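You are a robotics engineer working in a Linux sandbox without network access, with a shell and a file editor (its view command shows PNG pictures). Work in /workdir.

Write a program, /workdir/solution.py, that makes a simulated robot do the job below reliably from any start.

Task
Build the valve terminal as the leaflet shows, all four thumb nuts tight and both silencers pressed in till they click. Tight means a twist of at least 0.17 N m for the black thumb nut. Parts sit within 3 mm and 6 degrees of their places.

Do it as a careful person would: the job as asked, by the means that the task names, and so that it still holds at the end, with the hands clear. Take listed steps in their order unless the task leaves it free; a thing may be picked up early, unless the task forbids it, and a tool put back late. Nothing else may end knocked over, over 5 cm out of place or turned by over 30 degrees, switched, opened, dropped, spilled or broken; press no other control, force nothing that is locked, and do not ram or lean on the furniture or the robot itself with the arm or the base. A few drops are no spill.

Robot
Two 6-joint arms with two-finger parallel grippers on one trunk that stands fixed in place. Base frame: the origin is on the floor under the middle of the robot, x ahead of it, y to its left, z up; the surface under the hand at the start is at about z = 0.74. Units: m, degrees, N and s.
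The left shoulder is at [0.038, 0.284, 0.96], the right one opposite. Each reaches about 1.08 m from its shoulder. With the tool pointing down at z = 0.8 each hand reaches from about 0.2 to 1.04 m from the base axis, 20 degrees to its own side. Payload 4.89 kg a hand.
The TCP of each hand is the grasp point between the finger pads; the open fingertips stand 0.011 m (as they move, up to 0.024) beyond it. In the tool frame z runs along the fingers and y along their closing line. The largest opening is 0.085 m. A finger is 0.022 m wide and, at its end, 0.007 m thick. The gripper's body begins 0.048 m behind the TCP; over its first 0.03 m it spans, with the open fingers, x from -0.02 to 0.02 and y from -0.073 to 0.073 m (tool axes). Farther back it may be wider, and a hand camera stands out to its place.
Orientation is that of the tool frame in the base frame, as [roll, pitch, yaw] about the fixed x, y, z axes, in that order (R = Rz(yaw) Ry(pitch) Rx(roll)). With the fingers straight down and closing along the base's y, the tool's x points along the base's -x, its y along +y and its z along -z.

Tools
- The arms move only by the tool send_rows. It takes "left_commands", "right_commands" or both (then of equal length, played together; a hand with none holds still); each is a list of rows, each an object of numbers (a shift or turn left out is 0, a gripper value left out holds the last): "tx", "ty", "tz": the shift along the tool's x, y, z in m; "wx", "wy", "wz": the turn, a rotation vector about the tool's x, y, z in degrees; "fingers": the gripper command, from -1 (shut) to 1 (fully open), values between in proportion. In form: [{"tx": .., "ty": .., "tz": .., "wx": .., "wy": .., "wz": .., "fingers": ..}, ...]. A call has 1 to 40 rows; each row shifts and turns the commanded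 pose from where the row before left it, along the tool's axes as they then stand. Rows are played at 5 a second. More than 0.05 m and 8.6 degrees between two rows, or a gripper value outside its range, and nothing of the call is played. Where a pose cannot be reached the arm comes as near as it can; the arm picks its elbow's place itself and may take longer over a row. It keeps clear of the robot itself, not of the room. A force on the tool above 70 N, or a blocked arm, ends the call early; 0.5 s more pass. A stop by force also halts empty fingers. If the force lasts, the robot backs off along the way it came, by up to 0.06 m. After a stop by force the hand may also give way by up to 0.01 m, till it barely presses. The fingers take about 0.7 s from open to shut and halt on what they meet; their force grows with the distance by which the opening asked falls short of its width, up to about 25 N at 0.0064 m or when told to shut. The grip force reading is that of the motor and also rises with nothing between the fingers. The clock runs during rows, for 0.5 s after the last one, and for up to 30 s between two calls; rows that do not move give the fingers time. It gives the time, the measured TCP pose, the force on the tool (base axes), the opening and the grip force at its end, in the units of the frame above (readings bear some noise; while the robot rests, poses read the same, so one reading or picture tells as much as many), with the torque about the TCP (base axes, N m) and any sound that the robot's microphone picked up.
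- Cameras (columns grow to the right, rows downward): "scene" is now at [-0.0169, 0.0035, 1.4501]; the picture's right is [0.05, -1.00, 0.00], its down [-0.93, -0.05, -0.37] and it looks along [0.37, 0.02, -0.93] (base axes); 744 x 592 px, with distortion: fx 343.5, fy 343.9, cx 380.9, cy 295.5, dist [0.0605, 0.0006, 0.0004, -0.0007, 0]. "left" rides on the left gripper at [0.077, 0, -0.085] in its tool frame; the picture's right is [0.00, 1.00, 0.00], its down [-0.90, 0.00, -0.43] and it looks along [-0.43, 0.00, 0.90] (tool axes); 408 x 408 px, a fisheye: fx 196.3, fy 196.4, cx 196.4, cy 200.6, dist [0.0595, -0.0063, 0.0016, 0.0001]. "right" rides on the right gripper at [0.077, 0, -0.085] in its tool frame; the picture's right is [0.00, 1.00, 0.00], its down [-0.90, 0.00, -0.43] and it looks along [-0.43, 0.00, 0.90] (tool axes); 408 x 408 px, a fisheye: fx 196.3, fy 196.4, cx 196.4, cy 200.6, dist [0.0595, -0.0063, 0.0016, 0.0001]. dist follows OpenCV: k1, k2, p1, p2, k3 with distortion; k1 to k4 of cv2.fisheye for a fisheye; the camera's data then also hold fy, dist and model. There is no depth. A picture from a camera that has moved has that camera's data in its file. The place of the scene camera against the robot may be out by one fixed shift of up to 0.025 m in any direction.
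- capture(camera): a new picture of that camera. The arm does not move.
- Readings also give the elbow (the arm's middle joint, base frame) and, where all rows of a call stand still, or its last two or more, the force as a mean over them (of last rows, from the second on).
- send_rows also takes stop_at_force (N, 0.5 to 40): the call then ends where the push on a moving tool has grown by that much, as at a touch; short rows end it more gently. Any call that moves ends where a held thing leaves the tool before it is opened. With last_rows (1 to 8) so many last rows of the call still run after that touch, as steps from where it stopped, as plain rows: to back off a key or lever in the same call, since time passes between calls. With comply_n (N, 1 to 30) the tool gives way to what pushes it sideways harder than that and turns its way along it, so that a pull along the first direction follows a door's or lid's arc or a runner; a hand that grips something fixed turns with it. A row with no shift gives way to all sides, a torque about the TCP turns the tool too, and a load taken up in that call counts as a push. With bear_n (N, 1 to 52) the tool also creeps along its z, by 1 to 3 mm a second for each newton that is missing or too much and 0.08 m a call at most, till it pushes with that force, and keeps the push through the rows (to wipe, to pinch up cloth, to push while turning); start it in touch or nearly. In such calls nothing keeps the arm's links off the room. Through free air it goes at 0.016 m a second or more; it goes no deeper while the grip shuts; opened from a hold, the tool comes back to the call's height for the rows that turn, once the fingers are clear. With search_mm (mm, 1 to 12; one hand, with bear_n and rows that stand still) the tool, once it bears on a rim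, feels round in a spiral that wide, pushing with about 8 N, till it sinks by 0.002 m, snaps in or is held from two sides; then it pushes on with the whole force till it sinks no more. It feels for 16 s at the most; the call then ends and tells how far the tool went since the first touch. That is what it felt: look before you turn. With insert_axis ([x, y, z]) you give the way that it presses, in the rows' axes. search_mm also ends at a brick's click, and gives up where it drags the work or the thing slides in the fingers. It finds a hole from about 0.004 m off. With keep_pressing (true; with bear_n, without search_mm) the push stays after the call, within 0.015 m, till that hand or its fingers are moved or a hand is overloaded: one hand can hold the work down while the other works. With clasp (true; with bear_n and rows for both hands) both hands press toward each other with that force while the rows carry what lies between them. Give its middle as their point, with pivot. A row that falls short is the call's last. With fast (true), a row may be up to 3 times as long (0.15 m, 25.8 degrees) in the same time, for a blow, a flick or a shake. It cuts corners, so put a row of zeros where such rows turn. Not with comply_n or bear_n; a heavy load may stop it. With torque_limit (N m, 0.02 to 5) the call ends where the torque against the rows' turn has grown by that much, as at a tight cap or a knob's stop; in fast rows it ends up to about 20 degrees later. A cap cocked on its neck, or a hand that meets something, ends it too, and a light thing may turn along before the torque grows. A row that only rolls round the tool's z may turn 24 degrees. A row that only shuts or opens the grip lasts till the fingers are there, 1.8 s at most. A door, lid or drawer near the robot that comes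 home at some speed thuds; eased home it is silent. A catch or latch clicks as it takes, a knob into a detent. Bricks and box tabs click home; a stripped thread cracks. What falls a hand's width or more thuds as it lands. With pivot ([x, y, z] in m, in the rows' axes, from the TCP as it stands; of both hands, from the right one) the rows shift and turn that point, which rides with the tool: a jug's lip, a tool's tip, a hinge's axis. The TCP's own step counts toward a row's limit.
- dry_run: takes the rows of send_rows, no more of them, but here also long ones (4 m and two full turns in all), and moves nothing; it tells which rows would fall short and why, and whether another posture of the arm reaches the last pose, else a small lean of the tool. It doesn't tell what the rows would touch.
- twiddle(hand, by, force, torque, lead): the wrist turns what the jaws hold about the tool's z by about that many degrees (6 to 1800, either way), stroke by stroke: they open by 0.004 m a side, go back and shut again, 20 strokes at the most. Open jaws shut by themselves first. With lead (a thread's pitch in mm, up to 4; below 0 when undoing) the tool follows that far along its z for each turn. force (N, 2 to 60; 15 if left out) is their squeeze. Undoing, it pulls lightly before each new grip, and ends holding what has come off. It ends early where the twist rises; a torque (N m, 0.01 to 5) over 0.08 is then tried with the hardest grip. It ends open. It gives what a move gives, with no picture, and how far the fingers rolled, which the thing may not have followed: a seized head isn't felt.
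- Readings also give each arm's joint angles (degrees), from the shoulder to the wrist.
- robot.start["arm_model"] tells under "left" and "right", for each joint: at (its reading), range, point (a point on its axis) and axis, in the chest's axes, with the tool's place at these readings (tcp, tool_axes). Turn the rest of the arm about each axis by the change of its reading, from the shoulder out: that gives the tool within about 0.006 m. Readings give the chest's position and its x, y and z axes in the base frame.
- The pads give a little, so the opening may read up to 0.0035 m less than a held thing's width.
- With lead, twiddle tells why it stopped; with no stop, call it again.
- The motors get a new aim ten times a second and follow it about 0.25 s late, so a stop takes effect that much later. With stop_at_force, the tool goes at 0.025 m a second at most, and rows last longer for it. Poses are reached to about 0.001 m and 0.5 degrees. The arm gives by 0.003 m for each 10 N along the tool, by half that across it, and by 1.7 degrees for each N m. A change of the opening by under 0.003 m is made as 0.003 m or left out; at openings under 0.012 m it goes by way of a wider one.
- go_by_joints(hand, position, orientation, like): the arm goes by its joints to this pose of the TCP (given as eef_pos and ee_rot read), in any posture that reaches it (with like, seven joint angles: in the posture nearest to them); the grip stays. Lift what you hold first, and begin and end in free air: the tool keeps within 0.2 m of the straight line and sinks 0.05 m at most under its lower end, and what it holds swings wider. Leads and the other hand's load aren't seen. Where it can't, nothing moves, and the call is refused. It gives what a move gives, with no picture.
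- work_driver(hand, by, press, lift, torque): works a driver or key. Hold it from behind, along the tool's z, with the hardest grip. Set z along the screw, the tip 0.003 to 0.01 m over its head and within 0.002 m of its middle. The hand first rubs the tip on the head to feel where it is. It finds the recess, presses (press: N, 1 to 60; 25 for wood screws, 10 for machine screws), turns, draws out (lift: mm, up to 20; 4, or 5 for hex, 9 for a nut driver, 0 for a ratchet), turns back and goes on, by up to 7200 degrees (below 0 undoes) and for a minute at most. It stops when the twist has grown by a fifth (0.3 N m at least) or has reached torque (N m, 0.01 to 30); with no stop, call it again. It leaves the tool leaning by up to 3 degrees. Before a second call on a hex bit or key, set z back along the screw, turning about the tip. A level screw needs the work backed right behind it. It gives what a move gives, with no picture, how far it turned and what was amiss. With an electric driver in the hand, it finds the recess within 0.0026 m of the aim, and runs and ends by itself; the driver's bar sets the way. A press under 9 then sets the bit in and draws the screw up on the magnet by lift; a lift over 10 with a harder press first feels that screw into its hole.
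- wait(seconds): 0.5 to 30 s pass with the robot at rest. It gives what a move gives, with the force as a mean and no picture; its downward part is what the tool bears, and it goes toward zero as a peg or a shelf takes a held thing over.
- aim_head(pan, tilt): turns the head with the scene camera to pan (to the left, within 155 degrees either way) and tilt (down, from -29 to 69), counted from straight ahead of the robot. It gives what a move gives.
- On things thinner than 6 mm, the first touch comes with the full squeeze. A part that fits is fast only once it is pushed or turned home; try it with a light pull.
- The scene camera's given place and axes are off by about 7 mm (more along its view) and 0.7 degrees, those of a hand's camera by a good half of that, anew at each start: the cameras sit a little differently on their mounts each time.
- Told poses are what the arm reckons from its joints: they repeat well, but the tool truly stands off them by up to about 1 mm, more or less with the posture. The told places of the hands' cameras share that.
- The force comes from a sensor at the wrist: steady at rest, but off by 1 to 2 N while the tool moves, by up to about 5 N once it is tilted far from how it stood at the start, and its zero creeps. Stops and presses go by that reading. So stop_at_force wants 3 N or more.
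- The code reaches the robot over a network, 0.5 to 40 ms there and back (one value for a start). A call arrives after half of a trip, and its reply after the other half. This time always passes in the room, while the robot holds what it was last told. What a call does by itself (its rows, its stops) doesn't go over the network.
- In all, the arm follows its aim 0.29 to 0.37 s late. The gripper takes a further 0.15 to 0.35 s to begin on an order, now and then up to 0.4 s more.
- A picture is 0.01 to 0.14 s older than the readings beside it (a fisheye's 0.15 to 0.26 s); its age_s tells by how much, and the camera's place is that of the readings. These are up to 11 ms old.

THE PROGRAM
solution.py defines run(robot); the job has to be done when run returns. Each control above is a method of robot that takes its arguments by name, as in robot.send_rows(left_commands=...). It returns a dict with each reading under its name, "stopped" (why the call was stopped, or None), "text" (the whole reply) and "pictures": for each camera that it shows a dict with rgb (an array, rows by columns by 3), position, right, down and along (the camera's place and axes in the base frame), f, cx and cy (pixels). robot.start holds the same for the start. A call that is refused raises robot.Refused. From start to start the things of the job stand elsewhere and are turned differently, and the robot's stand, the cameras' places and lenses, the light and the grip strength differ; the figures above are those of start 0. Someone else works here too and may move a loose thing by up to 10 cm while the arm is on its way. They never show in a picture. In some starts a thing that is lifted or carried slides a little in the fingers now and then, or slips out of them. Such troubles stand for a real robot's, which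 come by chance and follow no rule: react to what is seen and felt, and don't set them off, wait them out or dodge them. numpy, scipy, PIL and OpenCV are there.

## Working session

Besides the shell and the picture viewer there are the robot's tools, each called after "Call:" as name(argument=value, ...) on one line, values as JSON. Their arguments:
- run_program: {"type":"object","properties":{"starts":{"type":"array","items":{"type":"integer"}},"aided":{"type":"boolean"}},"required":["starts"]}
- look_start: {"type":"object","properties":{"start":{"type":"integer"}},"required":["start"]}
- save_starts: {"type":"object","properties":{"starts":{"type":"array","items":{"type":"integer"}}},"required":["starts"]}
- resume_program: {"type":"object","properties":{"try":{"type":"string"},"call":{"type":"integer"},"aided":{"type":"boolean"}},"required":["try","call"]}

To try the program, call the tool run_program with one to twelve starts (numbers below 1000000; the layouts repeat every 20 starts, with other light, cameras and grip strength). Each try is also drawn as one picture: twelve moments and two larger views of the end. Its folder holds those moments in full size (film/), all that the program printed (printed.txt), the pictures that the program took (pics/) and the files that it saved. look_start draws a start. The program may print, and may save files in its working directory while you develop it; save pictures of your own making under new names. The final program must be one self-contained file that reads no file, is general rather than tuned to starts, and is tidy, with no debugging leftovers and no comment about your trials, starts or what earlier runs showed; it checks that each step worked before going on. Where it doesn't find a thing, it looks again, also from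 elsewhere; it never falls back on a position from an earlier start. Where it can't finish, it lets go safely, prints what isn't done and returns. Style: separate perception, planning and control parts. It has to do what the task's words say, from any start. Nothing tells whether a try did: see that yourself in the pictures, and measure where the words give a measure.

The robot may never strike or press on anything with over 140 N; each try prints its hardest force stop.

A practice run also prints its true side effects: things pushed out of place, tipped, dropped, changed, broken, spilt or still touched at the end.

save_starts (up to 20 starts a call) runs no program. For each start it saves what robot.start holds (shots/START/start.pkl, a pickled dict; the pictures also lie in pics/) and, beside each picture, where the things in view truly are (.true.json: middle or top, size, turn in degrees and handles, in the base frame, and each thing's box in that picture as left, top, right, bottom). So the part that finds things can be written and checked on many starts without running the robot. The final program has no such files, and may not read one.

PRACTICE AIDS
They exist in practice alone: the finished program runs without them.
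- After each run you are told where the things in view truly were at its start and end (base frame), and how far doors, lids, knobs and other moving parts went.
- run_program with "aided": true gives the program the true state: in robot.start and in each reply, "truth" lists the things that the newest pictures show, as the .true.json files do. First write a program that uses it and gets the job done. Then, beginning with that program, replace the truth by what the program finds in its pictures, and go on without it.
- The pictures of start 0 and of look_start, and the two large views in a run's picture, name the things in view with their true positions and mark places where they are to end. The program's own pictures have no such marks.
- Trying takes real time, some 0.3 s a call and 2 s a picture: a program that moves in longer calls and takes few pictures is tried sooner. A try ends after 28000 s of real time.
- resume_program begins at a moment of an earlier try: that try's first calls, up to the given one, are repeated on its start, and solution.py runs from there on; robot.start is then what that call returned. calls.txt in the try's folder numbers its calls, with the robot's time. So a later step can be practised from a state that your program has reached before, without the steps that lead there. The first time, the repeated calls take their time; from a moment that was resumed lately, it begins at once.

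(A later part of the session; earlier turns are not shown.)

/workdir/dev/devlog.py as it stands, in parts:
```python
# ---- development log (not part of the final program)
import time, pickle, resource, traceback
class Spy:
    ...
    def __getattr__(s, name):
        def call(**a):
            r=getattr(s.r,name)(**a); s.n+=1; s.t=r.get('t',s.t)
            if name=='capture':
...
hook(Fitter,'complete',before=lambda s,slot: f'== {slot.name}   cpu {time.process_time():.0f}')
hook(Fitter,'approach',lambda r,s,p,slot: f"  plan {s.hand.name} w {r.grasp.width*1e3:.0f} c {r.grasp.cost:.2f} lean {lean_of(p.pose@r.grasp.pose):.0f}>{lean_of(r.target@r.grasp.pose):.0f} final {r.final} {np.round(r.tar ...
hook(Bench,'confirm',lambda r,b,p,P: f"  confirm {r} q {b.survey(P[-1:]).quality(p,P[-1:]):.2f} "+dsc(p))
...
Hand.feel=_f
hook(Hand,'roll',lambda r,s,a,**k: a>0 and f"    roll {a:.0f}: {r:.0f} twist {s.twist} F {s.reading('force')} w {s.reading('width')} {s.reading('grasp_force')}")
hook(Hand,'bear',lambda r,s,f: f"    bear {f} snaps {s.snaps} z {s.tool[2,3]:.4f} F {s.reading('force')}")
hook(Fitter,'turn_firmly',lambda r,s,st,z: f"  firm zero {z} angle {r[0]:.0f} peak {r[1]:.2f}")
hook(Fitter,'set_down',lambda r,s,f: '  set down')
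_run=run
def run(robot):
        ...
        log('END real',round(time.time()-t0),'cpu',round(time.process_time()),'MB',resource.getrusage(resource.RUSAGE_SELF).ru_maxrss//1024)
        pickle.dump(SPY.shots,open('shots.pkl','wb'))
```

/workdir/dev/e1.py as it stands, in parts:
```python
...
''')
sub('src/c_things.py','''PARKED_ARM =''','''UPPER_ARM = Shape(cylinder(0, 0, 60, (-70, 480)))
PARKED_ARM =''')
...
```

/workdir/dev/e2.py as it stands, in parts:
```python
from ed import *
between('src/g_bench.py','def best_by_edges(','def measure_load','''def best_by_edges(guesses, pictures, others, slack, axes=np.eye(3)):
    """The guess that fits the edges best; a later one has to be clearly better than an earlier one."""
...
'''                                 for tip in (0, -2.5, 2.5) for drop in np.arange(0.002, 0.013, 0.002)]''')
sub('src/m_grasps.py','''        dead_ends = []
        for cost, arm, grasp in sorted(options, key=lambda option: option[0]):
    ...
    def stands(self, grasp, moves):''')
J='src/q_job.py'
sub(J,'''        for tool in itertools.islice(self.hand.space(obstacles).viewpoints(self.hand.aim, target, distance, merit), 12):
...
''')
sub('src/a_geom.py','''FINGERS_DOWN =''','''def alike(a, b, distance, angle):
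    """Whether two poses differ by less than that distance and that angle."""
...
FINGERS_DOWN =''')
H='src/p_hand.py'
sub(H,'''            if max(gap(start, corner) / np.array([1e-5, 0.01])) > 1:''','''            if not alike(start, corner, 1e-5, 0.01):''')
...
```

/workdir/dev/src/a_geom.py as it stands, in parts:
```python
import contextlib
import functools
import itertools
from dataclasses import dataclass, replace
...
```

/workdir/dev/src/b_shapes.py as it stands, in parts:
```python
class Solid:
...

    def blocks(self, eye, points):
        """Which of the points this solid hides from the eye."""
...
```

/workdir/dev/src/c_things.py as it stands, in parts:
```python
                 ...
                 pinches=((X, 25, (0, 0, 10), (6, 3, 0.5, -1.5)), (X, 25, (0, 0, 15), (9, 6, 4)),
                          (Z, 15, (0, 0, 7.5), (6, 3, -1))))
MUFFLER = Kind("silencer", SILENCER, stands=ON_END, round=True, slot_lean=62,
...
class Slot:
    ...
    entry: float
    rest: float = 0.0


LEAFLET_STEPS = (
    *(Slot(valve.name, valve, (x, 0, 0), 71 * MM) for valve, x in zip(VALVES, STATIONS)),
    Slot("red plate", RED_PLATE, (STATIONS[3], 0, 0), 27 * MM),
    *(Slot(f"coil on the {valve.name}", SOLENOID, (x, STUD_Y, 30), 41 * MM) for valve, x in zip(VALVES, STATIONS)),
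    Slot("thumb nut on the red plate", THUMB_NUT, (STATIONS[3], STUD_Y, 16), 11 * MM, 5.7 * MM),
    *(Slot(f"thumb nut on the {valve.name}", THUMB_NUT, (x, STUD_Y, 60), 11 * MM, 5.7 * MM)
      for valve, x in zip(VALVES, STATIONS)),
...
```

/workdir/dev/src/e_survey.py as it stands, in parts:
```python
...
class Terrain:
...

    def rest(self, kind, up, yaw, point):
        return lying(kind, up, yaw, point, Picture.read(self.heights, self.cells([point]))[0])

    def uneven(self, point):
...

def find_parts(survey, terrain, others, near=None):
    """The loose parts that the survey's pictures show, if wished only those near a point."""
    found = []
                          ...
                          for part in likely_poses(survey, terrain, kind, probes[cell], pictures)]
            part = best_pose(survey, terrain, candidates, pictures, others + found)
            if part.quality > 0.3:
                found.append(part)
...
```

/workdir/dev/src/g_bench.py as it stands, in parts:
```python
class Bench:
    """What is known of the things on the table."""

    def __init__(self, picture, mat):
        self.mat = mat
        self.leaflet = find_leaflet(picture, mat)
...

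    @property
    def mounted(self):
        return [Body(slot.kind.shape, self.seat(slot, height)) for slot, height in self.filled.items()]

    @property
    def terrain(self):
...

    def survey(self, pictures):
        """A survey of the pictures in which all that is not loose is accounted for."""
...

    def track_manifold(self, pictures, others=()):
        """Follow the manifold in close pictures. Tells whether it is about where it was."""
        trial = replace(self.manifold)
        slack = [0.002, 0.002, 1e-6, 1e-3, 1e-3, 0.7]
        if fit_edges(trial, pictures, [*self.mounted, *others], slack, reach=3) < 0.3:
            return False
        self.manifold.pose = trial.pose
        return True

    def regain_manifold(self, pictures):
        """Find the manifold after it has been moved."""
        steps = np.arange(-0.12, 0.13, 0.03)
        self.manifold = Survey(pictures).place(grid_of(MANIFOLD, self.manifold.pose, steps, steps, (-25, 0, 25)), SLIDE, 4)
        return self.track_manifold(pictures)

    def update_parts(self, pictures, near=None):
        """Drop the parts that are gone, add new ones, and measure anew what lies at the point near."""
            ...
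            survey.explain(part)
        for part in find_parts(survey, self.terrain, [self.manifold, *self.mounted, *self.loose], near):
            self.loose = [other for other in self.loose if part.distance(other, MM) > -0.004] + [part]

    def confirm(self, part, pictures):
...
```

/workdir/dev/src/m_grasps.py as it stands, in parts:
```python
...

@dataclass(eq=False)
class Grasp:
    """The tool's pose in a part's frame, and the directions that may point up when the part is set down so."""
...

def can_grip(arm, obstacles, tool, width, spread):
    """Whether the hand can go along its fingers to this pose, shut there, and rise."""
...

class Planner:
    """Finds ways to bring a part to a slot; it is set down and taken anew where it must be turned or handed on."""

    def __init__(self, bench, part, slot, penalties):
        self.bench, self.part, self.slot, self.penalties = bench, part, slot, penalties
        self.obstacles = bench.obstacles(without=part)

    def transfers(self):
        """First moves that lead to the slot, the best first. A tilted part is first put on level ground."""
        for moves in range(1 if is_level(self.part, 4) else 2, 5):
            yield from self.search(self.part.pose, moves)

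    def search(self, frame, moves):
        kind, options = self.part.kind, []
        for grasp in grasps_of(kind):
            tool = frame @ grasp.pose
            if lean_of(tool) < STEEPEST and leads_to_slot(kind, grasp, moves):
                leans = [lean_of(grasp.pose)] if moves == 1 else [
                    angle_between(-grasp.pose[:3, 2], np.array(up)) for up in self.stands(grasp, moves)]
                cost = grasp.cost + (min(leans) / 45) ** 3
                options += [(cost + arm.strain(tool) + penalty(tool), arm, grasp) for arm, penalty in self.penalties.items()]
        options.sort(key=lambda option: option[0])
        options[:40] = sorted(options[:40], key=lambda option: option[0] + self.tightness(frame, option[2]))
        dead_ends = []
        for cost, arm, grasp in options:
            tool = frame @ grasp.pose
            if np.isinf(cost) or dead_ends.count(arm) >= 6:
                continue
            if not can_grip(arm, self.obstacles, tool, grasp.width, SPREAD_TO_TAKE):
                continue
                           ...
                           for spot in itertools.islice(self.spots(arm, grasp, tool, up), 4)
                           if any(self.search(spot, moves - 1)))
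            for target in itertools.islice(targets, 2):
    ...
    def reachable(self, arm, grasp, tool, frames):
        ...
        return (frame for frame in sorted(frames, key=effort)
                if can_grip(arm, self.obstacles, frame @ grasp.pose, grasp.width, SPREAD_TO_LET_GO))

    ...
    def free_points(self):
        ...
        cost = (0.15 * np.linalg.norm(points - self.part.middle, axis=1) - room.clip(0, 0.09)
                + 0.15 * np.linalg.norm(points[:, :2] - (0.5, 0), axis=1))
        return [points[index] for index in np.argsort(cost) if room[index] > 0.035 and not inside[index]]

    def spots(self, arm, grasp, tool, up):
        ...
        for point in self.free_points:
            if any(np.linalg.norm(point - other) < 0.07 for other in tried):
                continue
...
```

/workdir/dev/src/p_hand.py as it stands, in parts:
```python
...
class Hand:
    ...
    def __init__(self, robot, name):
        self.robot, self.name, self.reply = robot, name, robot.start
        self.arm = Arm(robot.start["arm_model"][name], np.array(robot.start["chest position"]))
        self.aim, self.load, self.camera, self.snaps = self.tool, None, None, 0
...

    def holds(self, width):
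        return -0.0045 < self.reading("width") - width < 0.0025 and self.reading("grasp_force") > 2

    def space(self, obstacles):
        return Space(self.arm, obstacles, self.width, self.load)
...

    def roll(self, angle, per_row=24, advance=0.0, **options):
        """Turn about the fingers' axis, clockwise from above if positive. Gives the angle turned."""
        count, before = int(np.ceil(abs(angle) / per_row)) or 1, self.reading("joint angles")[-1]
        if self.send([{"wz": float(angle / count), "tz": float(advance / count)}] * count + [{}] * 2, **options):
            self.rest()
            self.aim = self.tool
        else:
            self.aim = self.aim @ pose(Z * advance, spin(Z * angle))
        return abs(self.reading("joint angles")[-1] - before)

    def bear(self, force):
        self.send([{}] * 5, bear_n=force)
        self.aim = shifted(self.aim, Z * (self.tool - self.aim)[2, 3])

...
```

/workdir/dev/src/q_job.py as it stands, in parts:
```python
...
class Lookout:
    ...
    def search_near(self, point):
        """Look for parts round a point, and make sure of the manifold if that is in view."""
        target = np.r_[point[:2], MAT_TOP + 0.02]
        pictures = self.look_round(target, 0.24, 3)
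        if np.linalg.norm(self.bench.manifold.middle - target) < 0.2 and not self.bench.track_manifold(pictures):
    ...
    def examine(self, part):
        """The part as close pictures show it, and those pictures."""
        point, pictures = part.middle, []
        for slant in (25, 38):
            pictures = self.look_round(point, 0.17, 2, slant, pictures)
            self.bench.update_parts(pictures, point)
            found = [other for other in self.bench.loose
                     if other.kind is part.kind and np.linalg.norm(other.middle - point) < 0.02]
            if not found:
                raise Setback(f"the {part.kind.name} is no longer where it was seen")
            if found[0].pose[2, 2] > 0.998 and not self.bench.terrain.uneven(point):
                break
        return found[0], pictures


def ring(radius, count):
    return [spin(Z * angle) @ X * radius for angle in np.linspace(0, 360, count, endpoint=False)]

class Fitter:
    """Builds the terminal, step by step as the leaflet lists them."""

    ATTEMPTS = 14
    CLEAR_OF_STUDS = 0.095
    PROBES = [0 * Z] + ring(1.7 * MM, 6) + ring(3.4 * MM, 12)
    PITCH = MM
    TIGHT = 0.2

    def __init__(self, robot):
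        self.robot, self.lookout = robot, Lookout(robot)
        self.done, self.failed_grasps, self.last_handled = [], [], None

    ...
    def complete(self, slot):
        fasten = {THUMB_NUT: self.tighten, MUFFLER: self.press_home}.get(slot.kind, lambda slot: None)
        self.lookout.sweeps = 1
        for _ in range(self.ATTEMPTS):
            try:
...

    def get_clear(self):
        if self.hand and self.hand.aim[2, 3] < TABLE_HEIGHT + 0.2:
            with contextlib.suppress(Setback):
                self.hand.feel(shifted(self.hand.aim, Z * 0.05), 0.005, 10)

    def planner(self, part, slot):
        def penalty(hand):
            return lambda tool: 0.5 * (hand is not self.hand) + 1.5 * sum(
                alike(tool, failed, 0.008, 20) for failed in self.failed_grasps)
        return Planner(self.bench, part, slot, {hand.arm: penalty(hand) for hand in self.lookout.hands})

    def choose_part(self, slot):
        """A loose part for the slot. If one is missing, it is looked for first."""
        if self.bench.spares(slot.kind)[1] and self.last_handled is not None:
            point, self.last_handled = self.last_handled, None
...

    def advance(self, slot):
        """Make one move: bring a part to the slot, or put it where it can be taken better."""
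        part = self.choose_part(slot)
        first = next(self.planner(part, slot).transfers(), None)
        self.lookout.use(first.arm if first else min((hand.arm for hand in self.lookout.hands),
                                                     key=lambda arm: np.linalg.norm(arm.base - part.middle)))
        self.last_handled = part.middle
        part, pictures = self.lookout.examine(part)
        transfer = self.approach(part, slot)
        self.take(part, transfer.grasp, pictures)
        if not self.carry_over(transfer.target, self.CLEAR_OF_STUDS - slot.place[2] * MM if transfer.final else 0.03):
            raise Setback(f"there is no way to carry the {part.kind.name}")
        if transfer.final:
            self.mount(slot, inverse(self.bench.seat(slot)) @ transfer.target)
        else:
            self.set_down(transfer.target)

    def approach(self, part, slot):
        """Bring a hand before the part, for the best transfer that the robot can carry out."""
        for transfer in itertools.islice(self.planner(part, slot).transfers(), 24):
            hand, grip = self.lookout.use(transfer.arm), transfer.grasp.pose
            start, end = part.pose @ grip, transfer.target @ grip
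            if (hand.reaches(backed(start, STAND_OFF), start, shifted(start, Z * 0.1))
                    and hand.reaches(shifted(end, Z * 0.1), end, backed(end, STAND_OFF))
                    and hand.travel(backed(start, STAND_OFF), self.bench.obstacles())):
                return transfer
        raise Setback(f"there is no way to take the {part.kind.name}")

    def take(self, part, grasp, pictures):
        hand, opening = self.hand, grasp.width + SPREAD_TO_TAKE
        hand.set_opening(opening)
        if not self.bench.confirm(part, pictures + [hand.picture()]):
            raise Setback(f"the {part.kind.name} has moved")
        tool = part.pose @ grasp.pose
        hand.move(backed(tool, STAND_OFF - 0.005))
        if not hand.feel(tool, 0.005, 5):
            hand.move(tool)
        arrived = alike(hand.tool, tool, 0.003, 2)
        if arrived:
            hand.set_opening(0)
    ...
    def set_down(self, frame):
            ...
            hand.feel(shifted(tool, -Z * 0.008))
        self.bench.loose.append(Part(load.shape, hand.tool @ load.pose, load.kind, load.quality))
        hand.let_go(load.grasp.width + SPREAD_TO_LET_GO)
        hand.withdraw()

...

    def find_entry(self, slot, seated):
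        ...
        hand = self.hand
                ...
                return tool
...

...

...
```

```bash
cd /workdir/dev; cp -r src ../tmp/src_v17; python3 - <<'EOF'
from ed import *
# ---- planner
between('src/m_grasps.py','class Planner:','    def search(self','''class Planner:
    """Finds ways to bring a part to a slot; it is set down and taken anew where it must be turned or handed on.

    Without a slot it finds ways to move the part to a free spot. Spots near the shunned points come last."""

    TRIALS = 1500

    def __init__(self, bench, part, slot, penalties, shunned):
        self.bench, self.part, self.slot, self.penalties, self.shunned = bench, part, slot, penalties, shunned
        self.obstacles, self.trials = bench.obstacles(without=part), 0

    def can_grip(self, arm, tool, width, spread):
        """Whether the hand can go along its fingers to this pose, shut there, and rise. No, once the trials are used up."""
        self.trials += 1
        opened, shut = Space(arm, self.obstacles, width + spread), Space(arm, self.obstacles, width)
        return (self.trials < self.TRIALS
                and all(shut.room(shifted(tool, Z * height)) > FINGER_ROOM for height in (0, 0.02, 0.05, 0.09))
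                and all(opened.room(backed(tool, distance)) > FINGER_ROOM for distance in (0, 0.02, 0.04, STAND_OFF)))

    def transfers(self):
        """First moves that lead to the slot, the best first. A tilted part is first put on level ground."""
        for moves in range(1 if self.slot and is_level(self.part, 4) else 2, 5):
            self.trials = 0
            yield from self.search(self.part.pose, moves)

''')
between('src/m_grasps.py','def can_grip(arm, obstacles','@dataclass(eq=False)\nclass Transfer','')
sub('src/m_grasps.py','if not can_grip(arm, self.obstacles, tool, grasp.width, SPREAD_TO_TAKE):','if not self.can_grip(arm, tool, grasp.width, SPREAD_TO_TAKE):')
sub('src/m_grasps.py','if can_grip(arm, self.obstacles, frame @ grasp.pose, grasp.width, SPREAD_TO_LET_GO))','if self.can_grip(arm, frame @ grasp.pose, grasp.width, SPREAD_TO_LET_GO))')
sub('src/m_grasps.py','if any(self.search(spot, moves - 1)))','if not self.slot or any(self.search(spot, moves - 1)))')
sub('src/m_grasps.py','''                + 0.15 * np.linalg.norm(points[:, :2] - (0.5, 0), axis=1))
''','''                + 0.15 * np.linalg.norm(points[:, :2] - (0.5, 0), axis=1) + 0.4 * (0.42 - points[:, 0]).clip(0)
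                + sum(0.05 * (np.linalg.norm((points - point)[:, :2], axis=1) < 0.07) for point in self.shunned))
''')
sub('src/m_grasps.py','''            if any(np.linalg.norm(point - other) < 0.07 for other in tried):''','''            if self.trials >= self.TRIALS or any(np.linalg.norm(point - other) < 0.07 for other in tried):''')
sub('src/c_things.py','''                          (Z, 15, (0, 0, 7.5), (6, 3, -1))))''','''                          (Z, 15, (0, 0, 7.5), (6, 3, -1)), (X, 25, (0, 0, 0), (9, 7.5, 6))))''')
EOF
cat > v2.py <<'EOF'
exec(open('lab.py').read())
rng=np.random.default_rng(int(sys.argv[1])); K={k.name:k for k in KINDS}
bad=0; tot=0
for n in map(int,sys.argv[2:]):
    d=Data(n); b=Bench.__new__(Bench); b.mat=Body(MAT,d.B); b.leaflet=Body(LEAFLET,d.L); b.manifold=Body(MANIFOLD,d.Mfit)
    st=d.D['start']; arms=[Arm(st['arm_model'][h],np.array(st['chest position'])) for h in HANDS]
    for i in (2,3,6,10,12):
        slot=LEAFLET_STEPS[i]; kind=slot.kind; b.filled={s:0 for s in LEAFLET_STEPS[:i]}; b.loose=[]; T=b.terrain
        for up in kind.rests:
            while 1:
                p=T.rest(kind,up,rng.uniform(0,360),carry(d.B,(rng.uniform(-.42,.42),rng.uniform(-.15,.2),0)))
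                if p.distance(b.manifold,0.03)>0.025 and not T.uneven(p.middle) and p.distance(b.leaflet,0.05)>0.04 and p.middle[2]<0.8: break
            b.loose=[p]; out=[]; t=time.time(); where=np.round(p.middle,2); sh=[]
            for _ in range(6):
                tr=next(Planner(b,p,slot,{a:(lambda t:0) for a in arms},sh).transfers(),None)
                if not tr: out.append('NONE'); bad+=1; break
                out.append('%s w%.0f c%.2f %.0f>%.0f'%('LR'[arms.index(tr.arm)],tr.grasp.width*1e3,tr.grasp.cost,lean_of(p.pose@tr.grasp.pose),lean_of(tr.target@tr.grasp.pose)))
                p.pose=tr.target; sh.append(p.middle)
                if tr.final: break
            tot+=1
            print(n,kind.name[:9].ljust(9),up.astype(int),where,out,round(time.time()-t,1),flush=True)
print(bad,tot)
EOF
OMP_NUM_THREADS=1 timeout 550 python3 v2.py 0 0 9 2>&1 | cut -c1-170
```

```text
0 orange va [0 0 1] [0.25 0.22 0.77] ['R w26 c0.00 0>0'] 0.5
0 orange va [1 0 0] [ 0.42 -0.28  0.76] ['R w44 c1.20 45>45', 'L w26 c0.00 45>45', 'R w26 c0.00 0>0'] 0.4
0 orange va [-1  0  0] [0.45 0.26 0.76] ['L w44 c1.20 45>45', 'L w26 c0.00 45>45', 'L w26 c0.00 0>0'] 0.4
0 orange va [0 1 0] [ 0.51 -0.25  0.8 ] ['R w26 c0.00 45>45', 'R w26 c0.00 0>0'] 0.2
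0 orange va [ 0 -1  0] [ 0.25 -0.29  0.8 ] ['L w26 c0.00 15>15', 'L w26 c0.00 45>45', 'R w26 c0.00 0>0'] 0.5
0 orange va [ 0  0 -1] [0.39 0.32 0.77] ['L w26 c0.00 45>45', 'R w26 c0.00 45>45', 'L w26 c0.00 0>0'] 0.4
0 red plate [0 0 1] [0.25 0.26 0.76] ['R w26 c0.00 0>0'] 0.6
0 red plate [1 0 0] [0.26 0.28 0.76] ['R w16 c1.56 45>45', 'L w26 c0.39 45>45', 'R w26 c0.00 0>0'] 0.5
0 red plate [-1  0  0] [0.47 0.2  0.76] ['L w16 c1.20 45>45', 'R w26 c0.39 45>45', 'L w26 c0.00 0>0'] 0.5
0 red plate [0 1 0] [ 0.36 -0.34  0.8 ] ['R w26 c0.39 45>45', 'R w26 c0.00 0>0'] 0.2
0 red plate [ 0 -1  0] [ 0.41 -0.35  0.8 ] ['L w26 c0.00 0>0', 'R w26 c0.39 45>45', 'L w26 c0.00 0>0'] 0.5
0 red plate [ 0  0 -1] [ 0.48 -0.17  0.76] ['R w26 c0.60 45>45', 'L w26 c0.39 45>45', 'R w26 c0.00 0>0'] 0.5
0 coil      [0 0 1] [0.49 0.35 0.77] ['L w28 c0.00 0>0'] 0.4
0 coil      [1 0 0] [ 0.57 -0.37  0.75] ['R w46 c0.54 45>45', 'R w28 c0.00 0>0'] 0.2
0 coil      [-1  0  0] [ 0.33 -0.33  0.77] ['R w46 c0.54 45>45', 'R w28 c0.00 0>0'] 0.2
0 coil      [0 1 0] [ 0.45 -0.17  0.77] ['R w28 c0.00 45>45', 'R w28 c0.00 0>0'] 0.2
0 coil      [ 0 -1  0] [ 0.26 -0.26  0.77] ['L w28 c0.00 45>45', 'R w28 c0.00 0>0'] 0.2
0 coil      [ 0  0 -1] [0.32 0.23 0.77] ['L w46 c0.54 45>45', 'R w46 c0.54 45>45', 'L w28 c0.00 0>0'] 0.4
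0 thumb nut [0 0 1] [0.28 0.26 0.76] ['R w25 c0.00 0>0'] 0.8
0 thumb nut [1 0 0] [ 0.45 -0.24  0.76] ['R w25 c0.33 45>45', 'R w25 c0.00 0>0'] 0.5
0 thumb nut [ 0  0 -1] [0.43 0.14 0.76] ['L w25 c1.08 60>30', 'R w25 c0.33 45>45', 'L w25 c0.00 0>0'] 1.1
0 silencer  [0 0 1] [ 0.28 -0.26  0.78] ['L w18 c0.00 0>0'] 0.4
0 silencer  [1 0 0] [ 0.25 -0.31  0.76] ['R w18 c0.42 45>45'] 0.1
0 silencer  [ 0  0 -1] [0.52 0.1  0.78] ['NONE'] 0.2
9 orange va [0 0 1] [0.31 0.14 0.77] ['R w26 c0.00 0>1'] 0.0
9 orange va [1 0 0] [0.53 0.22 0.76] ['L w44 c1.20 45>45', 'R w26 c0.00 45>45', 'L w26 c0.00 0>1'] 0.4
9 orange va [-1  0  0] [0.43 0.13 0.76] ['R w44 c1.20 45>45', 'L w26 c0.00 45>45', 'R w26 c0.00 0>1'] 0.4
9 orange va [0 1 0] [0.35 0.19 0.8 ] ['L w26 c0.00 45>45', 'R w26 c0.00 0>1'] 0.2
9 orange va [ 0 -1  0] [ 0.52 -0.23  0.8 ] ['R w26 c0.00 45>45', 'R w26 c0.00 0>1'] 0.2
9 orange va [ 0  0 -1] [ 0.54 -0.33  0.77] ['R w26 c0.00 45>45', 'R w26 c0.00 45>45', 'L w26 c0.00 0>1'] 0.4
9 red plate [0 0 1] [0.33 0.24 0.76] ['R w26 c0.00 0>1'] 0.1
9 red plate [1 0 0] [ 0.34 -0.15  0.76] ['R w16 c1.20 45>45', 'R w26 c0.39 45>45', 'R w26 c0.00 0>1'] 0.4
9 red plate [-1  0  0] [ 0.48 -0.31  0.76] ['R w16 c0.90 0>0', 'R w16 c1.20 45>45', 'R w26 c0.39 45>45', 'R w26 c0.00 0>1'] 0.8
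9 red plate [0 1 0] [0.47 0.29 0.8 ] ['L w26 c0.60 30>60', 'L w26 c0.00 0>1'] 0.2
9 red plate [ 0 -1  0] [0.63 0.38 0.79] ['R w26 c0.39 45>45', 'L w26 c0.00 0>1'] 0.1
9 red plate [ 0  0 -1] [0.3  0.12 0.76] ['L w26 c0.60 45>45', 'L w26 c0.39 45>45', 'L w26 c0.00 0>1'] 0.3
9 coil      [0 0 1] [0.42 0.38 0.77] ['L w28 c0.00 0>1'] 0.0
9 coil      [1 0 0] [ 0.33 -0.32  0.77] ['L w46 c0.54 45>45', 'L w28 c0.00 0>1'] 0.1
9 coil      [-1  0  0] [0.53 0.18 0.77] ['L w46 c0.54 45>45', 'L w28 c0.00 0>1'] 0.1
9 coil      [0 1 0] [ 0.49 -0.23  0.77] ['R w28 c0.00 0>0', 'L w28 c0.00 45>45', 'L w28 c0.00 0>1'] 0.5
9 coil      [ 0 -1  0] [ 0.31 -0.32  0.77] ['R w28 c0.00 45>45', 'L w28 c0.00 0>1'] 0.1
9 coil      [ 0  0 -1] [0.4  0.13 0.77] ['R w28 c0.48 45>45', 'R w28 c0.00 45>45', 'L w28 c0.00 0>1'] 0.3
9 thumb nut [0 0 1] [ 0.45 -0.21  0.76] ['R w25 c0.00 0>1'] 0.1
9 thumb nut [1 0 0] [ 0.31 -0.29  0.76] ['R w25 c0.33 45>45', 'R w25 c0.00 0>1'] 0.3
9 thumb nut [ 0  0 -1] [ 0.56 -0.21  0.76] ['R w25 c1.08 60>30', 'L w25 c0.48 30>60', 'R w25 c0.00 0>1'] 0.9
9 silencer  [0 0 1] [ 0.36 -0.22  0.78] ['R w18 c0.00 15>16'] 0.1
9 silencer  [1 0 0] [ 0.33 -0.26  0.76] ['R w18 c0.42 45>46'] 0.1
9 silencer  [ 0  0 -1] [ 0.63 -0.24  0.77] ['R w18 c0.42 45>45', 'L w18 c0.42 45>46'] 0.2
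1 48
```

```bash
cd /workdir/dev; python3 - <<'EOF'
from ed import *
q='src/q_job.py'
# ---- hand
between('src/p_hand.py','    def roll(self','    def bear','''    def roll(self, angle, per_row=24, advance=0.0, **options):
        """Turn about the fingers' axis, clockwise from above if positive.

        Gives the angle turned, and whether the torque limit ended the turn."""
        count, before = int(np.ceil(abs(angle) / per_row)) or 1, self.reading("joint angles")[-1]
        stopped = self.send([{"wz": float(angle / count), "tz": float(advance / count)}] * count + [{}] * 2, **options)
        resisted = stopped and "torque grew" in self.reply["text"]
        if stopped:
            self.rest()
        self.aim = self.tool if stopped else self.aim @ pose(Z * advance, spin(Z * angle))
        return abs(self.reading("joint angles")[-1] - before), resisted

''')
between('src/p_hand.py','    @property\n    def twist','    def holds','')
sub('src/p_hand.py','''    def space(self, obstacles):''','''    @property
    def grips_something(self):
        return self.reading("width") > 0.004 and self.reading("grasp_force") > 10

    def space(self, obstacles):''')
# ---- screwing
between(q,'    def screw(self','    def press_home','''    def screw(self, slot, start, stroke, width):
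        """The nut is tight when two strokes with the firm grip have ended at the torque limit."""
        hand, turns, snug, stops, limit = self.hand, 0.0, False, 0, self.FIRM_TWIST
        for _ in range(int(2.5 * slot.rest / self.PITCH * 360 / stroke)):
            hand.move(start)
            hand.set_opening(0 if snug else width - 0.0035)
            if not hand.holds(width):
                del self.bench.filled[slot]
                raise Setback("the thumb nut is not on its stud")
            if snug:
                angle, resisted = hand.roll(min(stroke, 120), per_row=4, torque_limit=limit)
                stops += resisted
                limit = self.FIRM_TWIST if resisted else max(self.LEAST_TWIST, limit - 0.03)
                if stops == 2:
                    return
            else:
                angle, resisted = hand.roll(stroke, advance=self.PITCH * stroke / 360, torque_limit=0.1)
            turns += angle / 360
            snug = resisted or stops > 0 or turns > slot.rest / self.PITCH + 0.7
            hand.set_opening(width + SPREAD_TO_LET_GO)
            hand.roll(-angle)
        raise Setback("the thumb nut does not get tight")

''')
sub(q,'''    PROBES = [0 * Z] + ring(1.7 * MM, 6) + ring(3.4 * MM, 12)
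    PITCH = MM
    TIGHT = 0.2
''','''    PITCH = MM
    FIRM_TWIST, LEAST_TWIST = 0.27, 0.21  # N m; a tight thumb nut takes 0.17
    WIGGLES = ((0, 0), (0, 0), (3, 0), (0, 1.3), (0, -1.3), (-3, 0), (6, 0), (0, 2.6), (0, -2.6))
''')
sub(q,'ATTEMPTS = 14','ATTEMPTS = 20')
# ---- probing
between(q,'def ring(radius','class Fitter','''def next_probe(touches):
    """The likeliest offset of a hole, given the offsets tried and the heights at which they touched.

    A touch lower than the others was in the hole's chamfer."""
    offsets = np.array(list(itertools.product(np.arange(-10, 11), np.arange(-10, 11), [0]))) * 0.5 * MM
    odds, rim = np.exp(-0.5 * np.sum(offsets ** 2, axis=1) / 0.002 ** 2), max([0] + [height for _, height in touches])
    for offset, height in touches:
        away = np.linalg.norm(offsets - offset, axis=1)
        odds *= np.where(away < 0.6 * MM, 1e-4, 1) * np.where((away < 1.7 * MM) == (height < rim - 1.5 * MM), 1, 0.1)
    return offsets[odds.argmax()]


''')
between(q,'    def find_entry','    def go_over','''    def find_entry(self, slot, seated):
        """Probe till the load goes over its stud or into its port. Gives the tool's pose for its place below."""
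        hand, touches = self.hand, []
        while len(touches) < 20:
            offset = next_probe(touches)
            tool = shifted(seated, offset)
            above = shifted(tool, Z * (slot.entry + 0.004))
            hand.move(raised(hand.aim, above[2, 3]), above)
            hand.feel(shifted(tool, Z * (slot.entry - 0.005)), force=5)
            height = (hand.tool - tool)[2, 3]
            if height < slot.entry - 0.0035:
                return tool
            touches.append((offset, height))
        hand.move(shifted(hand.aim, Z * 0.02))
        raise Setback(f"the {slot.kind.name} does not go on")

    def slide_home(self, slot, tool):
        """Lower the load till it rests. If it lands too high, it is tipped and swung a little; at last it is drawn off."""
        hand, seat = self.hand, self.bench.seat(slot)
        axis = seat if slot.kind.round else self.bench.manifold.pose @ pose(np.array([slot.place[0], STUD_Y, slot.place[2]]) * MM)
        for tip, yaw in self.WIGGLES:
            height = (hand.aim - tool)[2, 3]
            pivot = shifted(axis, Z * min(slot.entry - height, 0.03))
            wiggled = pivot @ turned((tip, 0, yaw)) @ inverse(pivot) @ tool
            if tip or yaw:
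                hand.move(shifted(wiggled, Z * (height + 0.003)))
            if height < 0.02 or not hand.feel(shifted(wiggled, Z * 0.018), 0.004, 10):
                hand.feel(shifted(wiggled, Z * (slot.rest - 0.005)), force=5 if slot.rest else 8)
            if (hand.tool - wiggled)[2, 3] < slot.rest + min(0.006, (slot.entry - slot.rest) / 2):
                return
        if not hand.feel(shifted(tool, Z * (slot.entry + 0.015)), 0.004, 15):
            raise Setback(f"the {slot.kind.name} does not slide down")

''')
# ---- clearing, shunning
between(q,'    def get_clear','    def planner','''    def get_clear(self):
        """Lift the hand off the work. A part that has slipped but still hangs in the fingers is first let down."""
        hand = self.hand
        with contextlib.suppress(Setback):
            if hand:
                hand.rest()
            if hand and hand.grips_something and not hand.load:
                hand.feel(shifted(hand.aim, Z * (TABLE_HEIGHT - hand.aim[2, 3])), 0.004)
                hand.set_opening(min(hand.width + SPREAD_TO_TAKE, 0.085))
                hand.withdraw()
            if hand and hand.aim[2, 3] < TABLE_HEIGHT + 0.2:
                hand.feel(shifted(hand.aim, Z * 0.05), 0.005, 10)

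''')
sub(q,'for hand in self.lookout.hands})\n\n    def choose_part','for hand in self.lookout.hands},\n                       self.spots_used)\n\n    def choose_part')
sub(q,'self.done, self.failed_grasps, self.last_handled = [], [], None','self.done, self.failed_grasps, self.spots_used, self.last_handled = [], [], [], None')
sub(q,'        self.lookout.sweeps = 1\n','        self.lookout.sweeps, self.spots_used = 1, []\n')
between(q,'    def advance','    def take(self','''    def advance(self, slot):
        """Make one move toward filling the slot. If there is no way, the part that is most in the way is moved."""
        part = self.choose_part(slot)
        if not self.transfer(part, slot):
            hindrance = self.bench.hindrance(part, slot)
            if not (hindrance and self.transfer(hindrance, None)):
                raise Setback(f"there is no way to take the {part.kind.name}")

    def transfer(self, part, slot):
        """Bring a part to the slot, or put it where it can be taken better. Tells whether there was a way."""
        first = next(self.planner(part, slot).transfers(), None)
        self.lookout.use(first.arm if first else min((hand.arm for hand in self.lookout.hands),
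                                                     key=lambda arm: np.linalg.norm(arm.base - part.middle)))
        self.last_handled = part.middle
        part, pictures = self.lookout.examine(part)
        transfer = self.approach(part, slot)
        if not transfer:
            return False
        self.take(part, transfer.grasp, pictures)
        if not self.carry_over(transfer.target, self.CLEAR_OF_STUDS - slot.place[2] * MM if transfer.final else 0.03):
            raise Setback(f"there is no way to carry the {part.kind.name}")
        if transfer.final:
            self.mount(slot, inverse(self.bench.seat(slot)) @ transfer.target)
        else:
            self.set_down(transfer.target)
        return True

    def approach(self, part, slot):
        """Bring a hand before the part, for the best transfer that the robot can carry out; None if there is none."""
        for transfer in self.planner(part, slot).transfers():
            hand, grip = self.lookout.use(transfer.arm), transfer.grasp.pose
            start, end = part.pose @ grip, transfer.target @ grip
            if (hand.reaches(backed(start, STAND_OFF), start, shifted(start, Z * 0.1))
                    and hand.reaches(shifted(end, Z * 0.1), end, backed(end, STAND_OFF))
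                    and hand.travel(backed(start, STAND_OFF), self.bench.obstacles())):
                return transfer
        return None

''')
sub(q,'''        self.bench.loose.append(Part(load.shape, hand.tool @ load.pose, load.kind, load.quality))
''','''        self.bench.loose.append(Part(load.shape, hand.tool @ load.pose, load.kind, load.quality))
        self.spots_used.append(frame[:3, 3])
''')
# ---- looking
sub(q,'''        target = np.r_[point[:2], MAT_TOP + 0.02]
''','''        target = np.r_[point[:2], max(MAT_TOP, self.bench.terrain.height(point)) + 0.02]
''')
between(q,'        point, pictures = part.middle, []','def next_probe','''        point, pictures = part.middle, []
        for slant in (25, 38):
            pictures = self.look_round(point, 0.17, 2, slant, pictures)
            self.bench.update_parts(pictures, point, [part])
            found = [other for other in self.bench.loose
                     if other.kind is part.kind and np.linalg.norm(other.middle - point) < 0.02]
            if found and found[0].pose[2, 2] > 0.998 and not self.bench.terrain.uneven(point):
                break
        if not found:
            raise Setback(f"the {part.kind.name} is no longer where it was seen")
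        return found[0], pictures


''')
e='src/e_survey.py'
sub(e,'''    def rest(self, kind, up, yaw, point):
        return lying(kind, up, yaw, point, Picture.read(self.heights, self.cells([point]))[0])
''','''    def height(self, point):
        return Picture.read(self.heights, self.cells([point]))[0]

    def rest(self, kind, up, yaw, point):
        return lying(kind, up, yaw, point, self.height(point))
''')
sub(e,'def find_parts(survey, terrain, others, near=None):\n    """The loose parts that the survey\'s pictures show, if wished only those near a point."""','def find_parts(survey, terrain, others, near=None, hints=()):\n    """The loose parts that the survey\'s pictures show, if wished only those near a point. Hints are poses worth trying."""')
sub(e,'''            part = best_pose(survey, terrain, candidates''','''            candidates += [replace(hint) for hint in hints
                           if hint.kind.paint in paints and np.linalg.norm(hint.middle - probes[cell]) < 0.04]
            part = best_pose(survey, terrain, candidates''')
sub(e,'if part.quality > 0.3:','if part.quality > (0.3 if terrain.height(part.middle) < MANIFOLD_TOP - 0.005 else 0.22):')
g='src/g_bench.py'
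sub(g,'def update_parts(self, pictures, near=None):','def update_parts(self, pictures, near=None, hints=()):')
sub(g,'''*self.loose], near):
            self.loose = [other for other in self.loose if part.distance(other, MM) > -0.004] + [part]
''','''*self.loose], near, hints):
            if all(part.distance(other, MM) > -0.004 for other in self.mounted):
                self.loose = [other for other in self.loose if part.distance(other, MM) > -0.004] + [part]
''')
between(g,'    def track_manifold','    def update_parts','''    def track_manifold(self, pictures, others=()):
        """Follow the manifold in close pictures. Tells whether it is about where it was."""
        trial = replace(self.manifold)
        if fit_edges(trial, pictures, [*self.mounted, *others], self.MANIFOLD_SLACK, reach=3) < 0.3:
            return False
        self.manifold = trial
        return True

    def regain_manifold(self, pictures):
        """Look for the manifold all round its place, as it may have been moved."""
        steps = np.arange(-0.12, 0.13, 0.03)
        found = Survey(pictures).place(grid_of(MANIFOLD, self.manifold.pose, steps, steps, (-25, 0, 25)), SLIDE, 4)
        fit_edges(found, pictures, [], 3 * self.MANIFOLD_SLACK, reach=6)
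        self.manifold = best_by_edges([self.manifold, found], pictures, [], self.MANIFOLD_SLACK)

''')
sub(g,'''    """What is known of the things on the table."""
''','''    """What is known of the things on the table."""

    MANIFOLD_SLACK = np.array([0.002, 0.002, 1e-6, 1e-3, 1e-3, 0.7])
''')
sub(g,'''    def survey(self, pictures):''','''    def hindrance(self, part, slot):
        """The other loose part that comes nearest to this one or to its slot; None if all keep away."""
        wanted = (part, Body(part.shape, self.seat(slot)))
        gaps = {other: min(other.distance(body, 0.06) for body in wanted) for other in self.loose
                if np.linalg.norm(other.middle - part.middle) > 0.012}
        return min((other for other in gaps if gaps[other] < 0.06), key=gaps.get, default=None)

    def survey(self, pictures):''')
EOF
grep -n "regain" src/*.py
```

```text
src/g_bench.py:66:    def regain_manifold(self, pictures):
src/q_job.py:122:            self.bench.regain_manifold(pictures)
src/q_job.py:328:            self.bench.regain_manifold(self.lookout.look_round(self.bench.manifold.middle, 0.27, 2))
```

```bash
cd /workdir/dev; python3 - <<'EOF'
from ed import *
sub('src/a_geom.py','import contextlib\n','import contextlib\nimport copy\n')
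sub('src/b_shapes.py','''    def blocks(self, eye, points):''','''    def moved(self, shift):
        other = copy.copy(self)
        other.corners, other.middle, other.points = self.corners + shift, self.middle + shift, self.points + shift
        other.offsets = self.offsets + self.normals @ shift
        return other

    def blocks(self, eye, points):''')
g='src/g_bench.py'
between(g,'    def track_manifold','    def update_parts','''    def track_manifold(self, pictures, others=()):
        """Follow the manifold in close pictures, by its own edges if they show. Tells whether it is about where it was."""
        for trial, screens in ((replace(self.manifold), self.mounted), (self.assembly, [])):
            if fit_edges(trial, pictures, [*screens, *others], self.MANIFOLD_SLACK, reach=3) > 0.33:
                self.manifold.pose = trial.pose
                return True
        return False

    def regain_manifold(self, pictures):
        """Look for the manifold all round its place, as it may have been moved."""
        steps, known = np.arange(-0.12, 0.13, 0.03), self.assembly
        found = Survey(pictures).place(grid_of(known.shape, known.pose, steps, steps, (-25, 0, 25)), SLIDE)
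        fit_edges(found, pictures, [], 3 * self.MANIFOLD_SLACK, reach=6)
        self.manifold.pose = best_by_edges([known, found], pictures, [], self.MANIFOLD_SLACK).pose

''')
sub(g,'''    @property
    def terrain(self):''','''    @property
    def assembly(self):
        """The manifold and the parts on it as one body."""
        solids = [solid.moved(np.array(slot.place) * MM + Z * height)
                  for slot, height in self.filled.items() for solid in slot.kind.shape.solids]
        return Body(Shape(*MANIFOLD.solids, *solids), self.manifold.pose)

    @property
    def terrain(self):''')
EOF
cat > y2.py <<'EOF'
__name__='x'
exec(open('y1.py').read())
b.mat=Body(MAT,pose((0.533,0.08,MAT_TOP),spin(Z*-90.1))); b.leaflet=Body(LEAFLET,pose((0.865,0.01,0.74),spin(Z*-82.5)))
rng=np.random.default_rng(0); M0=b.manifold.pose.copy(); hang=Part(COIL,b.seat(s,0.015),SOLENOID)
for Q in (P[1:4],P[4:6],P[6:9]):
    b.manifold.pose=M0
    t=time.time(); a=b.assembly; print('share',round(fit_edges(a,Q,[],b.MANIFOLD_SLACK,reach=3),2),np.round((a.pose-M0)[:2,3]*1e3,1),round(time.time()-t,1),'displaced',[round(fit_edges(b.assembly.moved(unit(rng.normal(size=3)*(1,1,0))*rng.uniform(0.008,0.06),Z*rng.normal()*3),Q,[],b.MANIFOLD_SLACK,reach=3),2) for _ in range(8)])
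    for k in range(3):
        b.manifold.pose=Body(MANIFOLD,M0).moved(unit(rng.normal(size=3)*(1,1,0))*0.045*k,Z*rng.normal()*5*k).pose; t=time.time(); b.regain_manifold(Q); print('  regain',np.round(np.array(gap(b.manifold.pose,M0))*(1e3,1),1),round(time.time()-t,1))
    b.manifold.pose=M0
    b.loose=[]; b.update_parts(Q,hang.middle,[hang])
    print([(p.kind.name,np.round(p.middle,3),round(angle_between(p.pose[:3,2],Z)),round(p.quality,2)) for p in b.loose])
EOF
OMP_NUM_THREADS=1 timeout 550 python3 y2.py 2>&1 | tail -15 | cut -c1-400 | sed 's/np.float64//g'
```

```text
share 0.41 [ 0.4 -0.2] 0.5 displaced [(0.12), (0.13), (0.18), (0.12), (0.13), (0.14), (0.1), (0.12)]
  regain [0.4 0.1] 4.4
  regain [0.4 0.1] 4.3
  regain [0.4 0.1] 4.5
[('thumb nut', array([0.487, 0.018, 0.76 ]), 0, (0.53)), ('coil', array([0.615, 0.132, 0.848]), 0, (0.35))]
share 0.45 [0.1 0. ] 0.4 displaced [(0.19), (0.12), (0.09), (0.09), (0.09), (0.1), (0.17), (0.18)]
  regain [0.1 0.1] 2.7
  regain [0.1 0.2] 2.7
  regain [0.1 0.1] 2.9
[('coil', array([0.614, 0.131, 0.847]), 0, (0.49)), ('thumb nut', array([0.487, 0.019, 0.759]), 0, (0.51))]
share 0.35 [-0.1 -0.1] 0.5 displaced [(0.09), (0.09), (0.14), (0.1), (0.14), (0.12), (0.12), (0.08)]
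  regain [0.1 0. ] 4.4
  regain [0.1 0. ] 4.2
  regain [0.1 0. ] 4.4
[('coil', array([0.615, 0.131, 0.848]), 0, (0.36))]
```

```bash
cd /workdir/dev; python3 - <<'EOF'
from ed import *
q='src/q_job.py'
sub('src/g_bench.py','''        for trial, screens in ((replace(self.manifold), self.mounted), (self.assembly, [])):
            if fit_edges(trial, pictures, [*screens, *others], self.MANIFOLD_SLACK, reach=3) > 0.33:''','''        for trial, screens, share in ((replace(self.manifold), self.mounted, 0.37), (self.assembly, [], 0.28)):
            if fit_edges(trial, pictures, [*screens, *others], self.MANIFOLD_SLACK, reach=3) > share:''')
sub('src/c_things.py','''    rest: float = 0.0

''','''    rest: float = 0.0

    @property
    def foot(self):
        """Where the axis of the stud or port meets the part's underside, in m."""
        x, y, z = self.place
        return np.array([x, y or STUD_Y, z]) * MM

''')
sub(q,'''        hand, seat = self.hand, self.bench.seat(slot)
        axis = seat if slot.kind.round else self.bench.manifold.pose @ pose(np.array([slot.place[0], STUD_Y, slot.place[2]]) * MM)
''','''        hand = self.hand
''')
sub(q,'pivot = shifted(axis, Z * min(slot.entry - height, 0.03))','pivot = self.bench.manifold.pose @ pose(slot.foot + Z * min(slot.entry - height, 0.03))')
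sub(q,'''            height = (hand.tool - tool)[2, 3]
            if height < slot.entry - 0.0035:''','''            height = (hand.tool - tool)[2, 3] - slot.entry
            if height < -0.003:''')
sub(q,'given the offsets tried and the heights at which they touched.\n\n    A touch lower than the others was in the hole\'s chamfer.','given the offsets tried and their touches\' heights over its rim.\n\n    A low touch was in the hole\'s chamfer.')
d='devlog.py'
sub(d,'import time, pickle, resource, traceback','import time, pickle, resource, traceback, faulthandler\nDOG=open("dog.txt","w")')
sub(d,'            r=getattr(s.r,name)(**a); s.n+=1','            faulthandler.dump_traceback_later(900,exit=True,file=DOG); r=getattr(s.r,name)(**a); s.n+=1')
sub(d,'''hook(Hand,'roll',lambda r,s,a,**k: a>0 and f"    roll {a:.0f}: {r:.0f} twist {s.twist} F''','''hook(Hand,'roll',lambda r,s,a,**k: a>0 and (r[1] or k['torque_limit']>0.1) and f"    roll {a:.0f}: {r[0]:.0f} {r[1]} limit {k['torque_limit']:.2f} F''')
between(d,"hook(Fitter,'turn_firmly'","hook(Fitter,'set_down'","hook(Bench,'hindrance',lambda r,*a: f'  hindrance {r and dsc(r)}')\nhook(Bench,'regain_manifold',lambda r,b,P: f\"  regain {vs_truth(b.manifold,'manifold')}\")\n")
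sub(d,'''hook(Fitter,'approach',lambda r,s,p,slot: f"  plan''','''hook(Fitter,'approach',lambda r,s,p,slot: '  NO PLAN' if not r else f"  plan''')
sub(d,'        pickle.dump(SPY.shots','        faulthandler.cancel_dump_traceback_later(); pickle.dump(SPY.shots')
EOF
cat > y3.py <<'EOF'
exec(open('lab.py').read())
rng=np.random.default_rng(0)
for clear,cone in ((0.5,2.4),(0.8,1.2),(1.2,1.3)):
  for r in (1,2,3,4):
    N=[]
    for _ in range(100):
        a=rng.uniform(0,7); h=r*MM*np.array([np.cos(a),np.sin(a),0]); T=[]; z=rng.normal()*0.0007+0.0005
        for k in range(20):
            o=next_probe(T); d=np.linalg.norm(o-h)/MM
            if d<clear: break
            T.append((o,z+rng.normal()*0.0002-max(0,cone-d)*2*MM))
        N.append(k+1)
    print(clear,cone,r,np.mean(N),np.mean(np.array(N)>=20))
EOF
OMP_NUM_THREADS=1 python3 y3.py; cat src/*.py devlog.py > ../solution.py; python3 -m pyflakes ../solution.py 2>/dev/null | head
```

```text
0.5 2.4 1 6.58 0.1
0.5 2.4 2 5.78 0.03
0.5 2.4 3 8.73 0.01
0.5 2.4 4 13.94 0.05
0.8 1.2 1 19.84 0.99
0.8 1.2 2 7.16 0.15
0.8 1.2 3 14.26 0.37
0.8 1.2 4 16.69 0.44
1.2 1.3 1 1.0 0.0
1.2 1.3 2 4.12 0.0
1.2 1.3 3 9.57 0.0
1.2 1.3 4 14.64 0.15
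```

```bash
cd /workdir/dev; cat > y3.py <<'EOF'
import numpy as np, itertools
MM=1e-3
offsets = np.array(list(itertools.product(np.arange(-10, 11), np.arange(-10, 11), [0]))) * 0.5 * MM
def mk(sig,ex,flat,low):
  def next_probe(touches):
    odds, rim = np.exp(-0.5 * np.sum(offsets ** 2, axis=1) / sig ** 2), max([0] + [height for _, height in touches])
    for offset, height in touches:
        away = np.linalg.norm(offsets - offset, axis=1)
        odds *= np.where(away < ex * MM, 1e-4, 1) * np.where(away < 1.7 * MM, low if height < rim - 1.5 * MM else flat, 1)
    return offsets[odds.argmax()]
  return next_probe
for P in ((.002,.6,.1,10),(.002,.6,.5,10),(.0015,.6,.4,10),(.0015,.8,.4,10),(.002,.8,.5,10),(.0015,.8,.4,4),(.0012,.8,.4,6)):
 f=mk(*P); rng=np.random.default_rng(0); o_=[]
 for clear,cone in ((0.5,2.4),(0.8,1.2),(1.2,1.3)):
  for r in (1,1.5,2,3):
    N=[]
    for _ in range(60):
        a=rng.uniform(0,7); h=r*MM*np.array([np.cos(a),np.sin(a),0]); T=[]; z=rng.normal()*0.0007+0.0005
        for k in range(24):
            o=f(T); d=np.linalg.norm(o-h)/MM
            if d<clear: break
            T.append((o,z+rng.normal()*0.0002-max(0,cone-d)*2*MM))
        N.append(k+1)
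    o_.append('%4.1f/%2.0f'%(np.mean(N),100*np.mean(np.array(N)>=24)))
  o_.append('|')
 print(P,*o_)
EOF
OMP_NUM_THREADS=1 python3 y3.py
```

```text
(0.002, 0.6, 0.1, 10)  6.0/ 3  6.5/ 2  5.9/ 2  9.0/ 2 | 23.5/97  9.2/27  7.2/12 17.4/50 |  1.0/ 0  4.2/ 0  4.3/ 0  9.8/ 2 |
(0.002, 0.6, 0.5, 10)  5.8/ 3  6.7/ 0  5.5/ 2 10.2/ 2 | 17.8/33  8.2/17  7.5/15 14.0/20 |  1.0/ 0  4.0/ 0  4.3/ 0  9.5/ 0 |
(0.0015, 0.6, 0.4, 10)  6.5/ 3  7.6/ 3  5.9/ 2  9.7/ 0 | 17.2/50  8.9/25  7.0/13 16.6/27 |  1.0/ 0  3.9/ 0  4.3/ 0 11.1/ 0 |
(0.0015, 0.8, 0.4, 10)  5.8/10 12.0/35 10.6/28 13.8/37 | 19.9/33  9.8/20  8.7/22 16.4/40 |  1.0/ 0  4.1/ 0  4.4/ 0 10.1/ 0 |
(0.002, 0.8, 0.5, 10)  5.8/10 12.2/40 10.9/32 12.0/27 | 22.0/55 10.4/27  8.5/20 15.2/40 |  1.0/ 0  4.0/ 0  4.4/ 0 10.5/ 0 |
(0.0015, 0.8, 0.4, 4)  7.0/12 10.5/27 10.9/32 13.3/33 | 19.1/25 10.0/20  9.8/27 16.1/33 |  1.0/ 0  4.1/ 0  4.6/ 0 10.3/ 0 |
(0.0012, 0.8, 0.4, 6)  6.8/12 10.5/28 11.1/32 13.1/28 | 15.6/28  6.7/ 8  7.0/ 5 16.2/23 |  1.0/ 0  4.0/ 0  4.1/ 0 12.0/ 5 |
```

```bash
cd /workdir/dev; python3 - <<'EOF'
from ed import *
q='src/q_job.py'
sub(q,'/ 0.002 ** 2), max','/ 0.0015 ** 2), max')
sub(q,'np.where((away < 1.7 * MM) == (height < rim - 1.5 * MM), 1, 0.1)','np.where(away > 1.7 * MM, 1, 10 if height < rim - 1.5 * MM else 0.5)')
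sub(q,'while len(touches) < 20:','while len(touches) < 24:')
EOF
cat src/*.py devlog.py > ../solution.py; python3 -c "import ast;ast.parse(open('../solution.py').read())"; (for i in $(seq 1 100); do free -m | sed -n 2p; sleep 30; done > ../tmp/mem.txt 2>&1 &) ; free -m; df -h /workdir | tail -1
```

```text
               total        used        free      shared  buff/cache   available
Mem:            3984         353        3507          13         353        3630
Swap:              0           0           0
/dev/vda        252G  3.2G   78G   4% /
```

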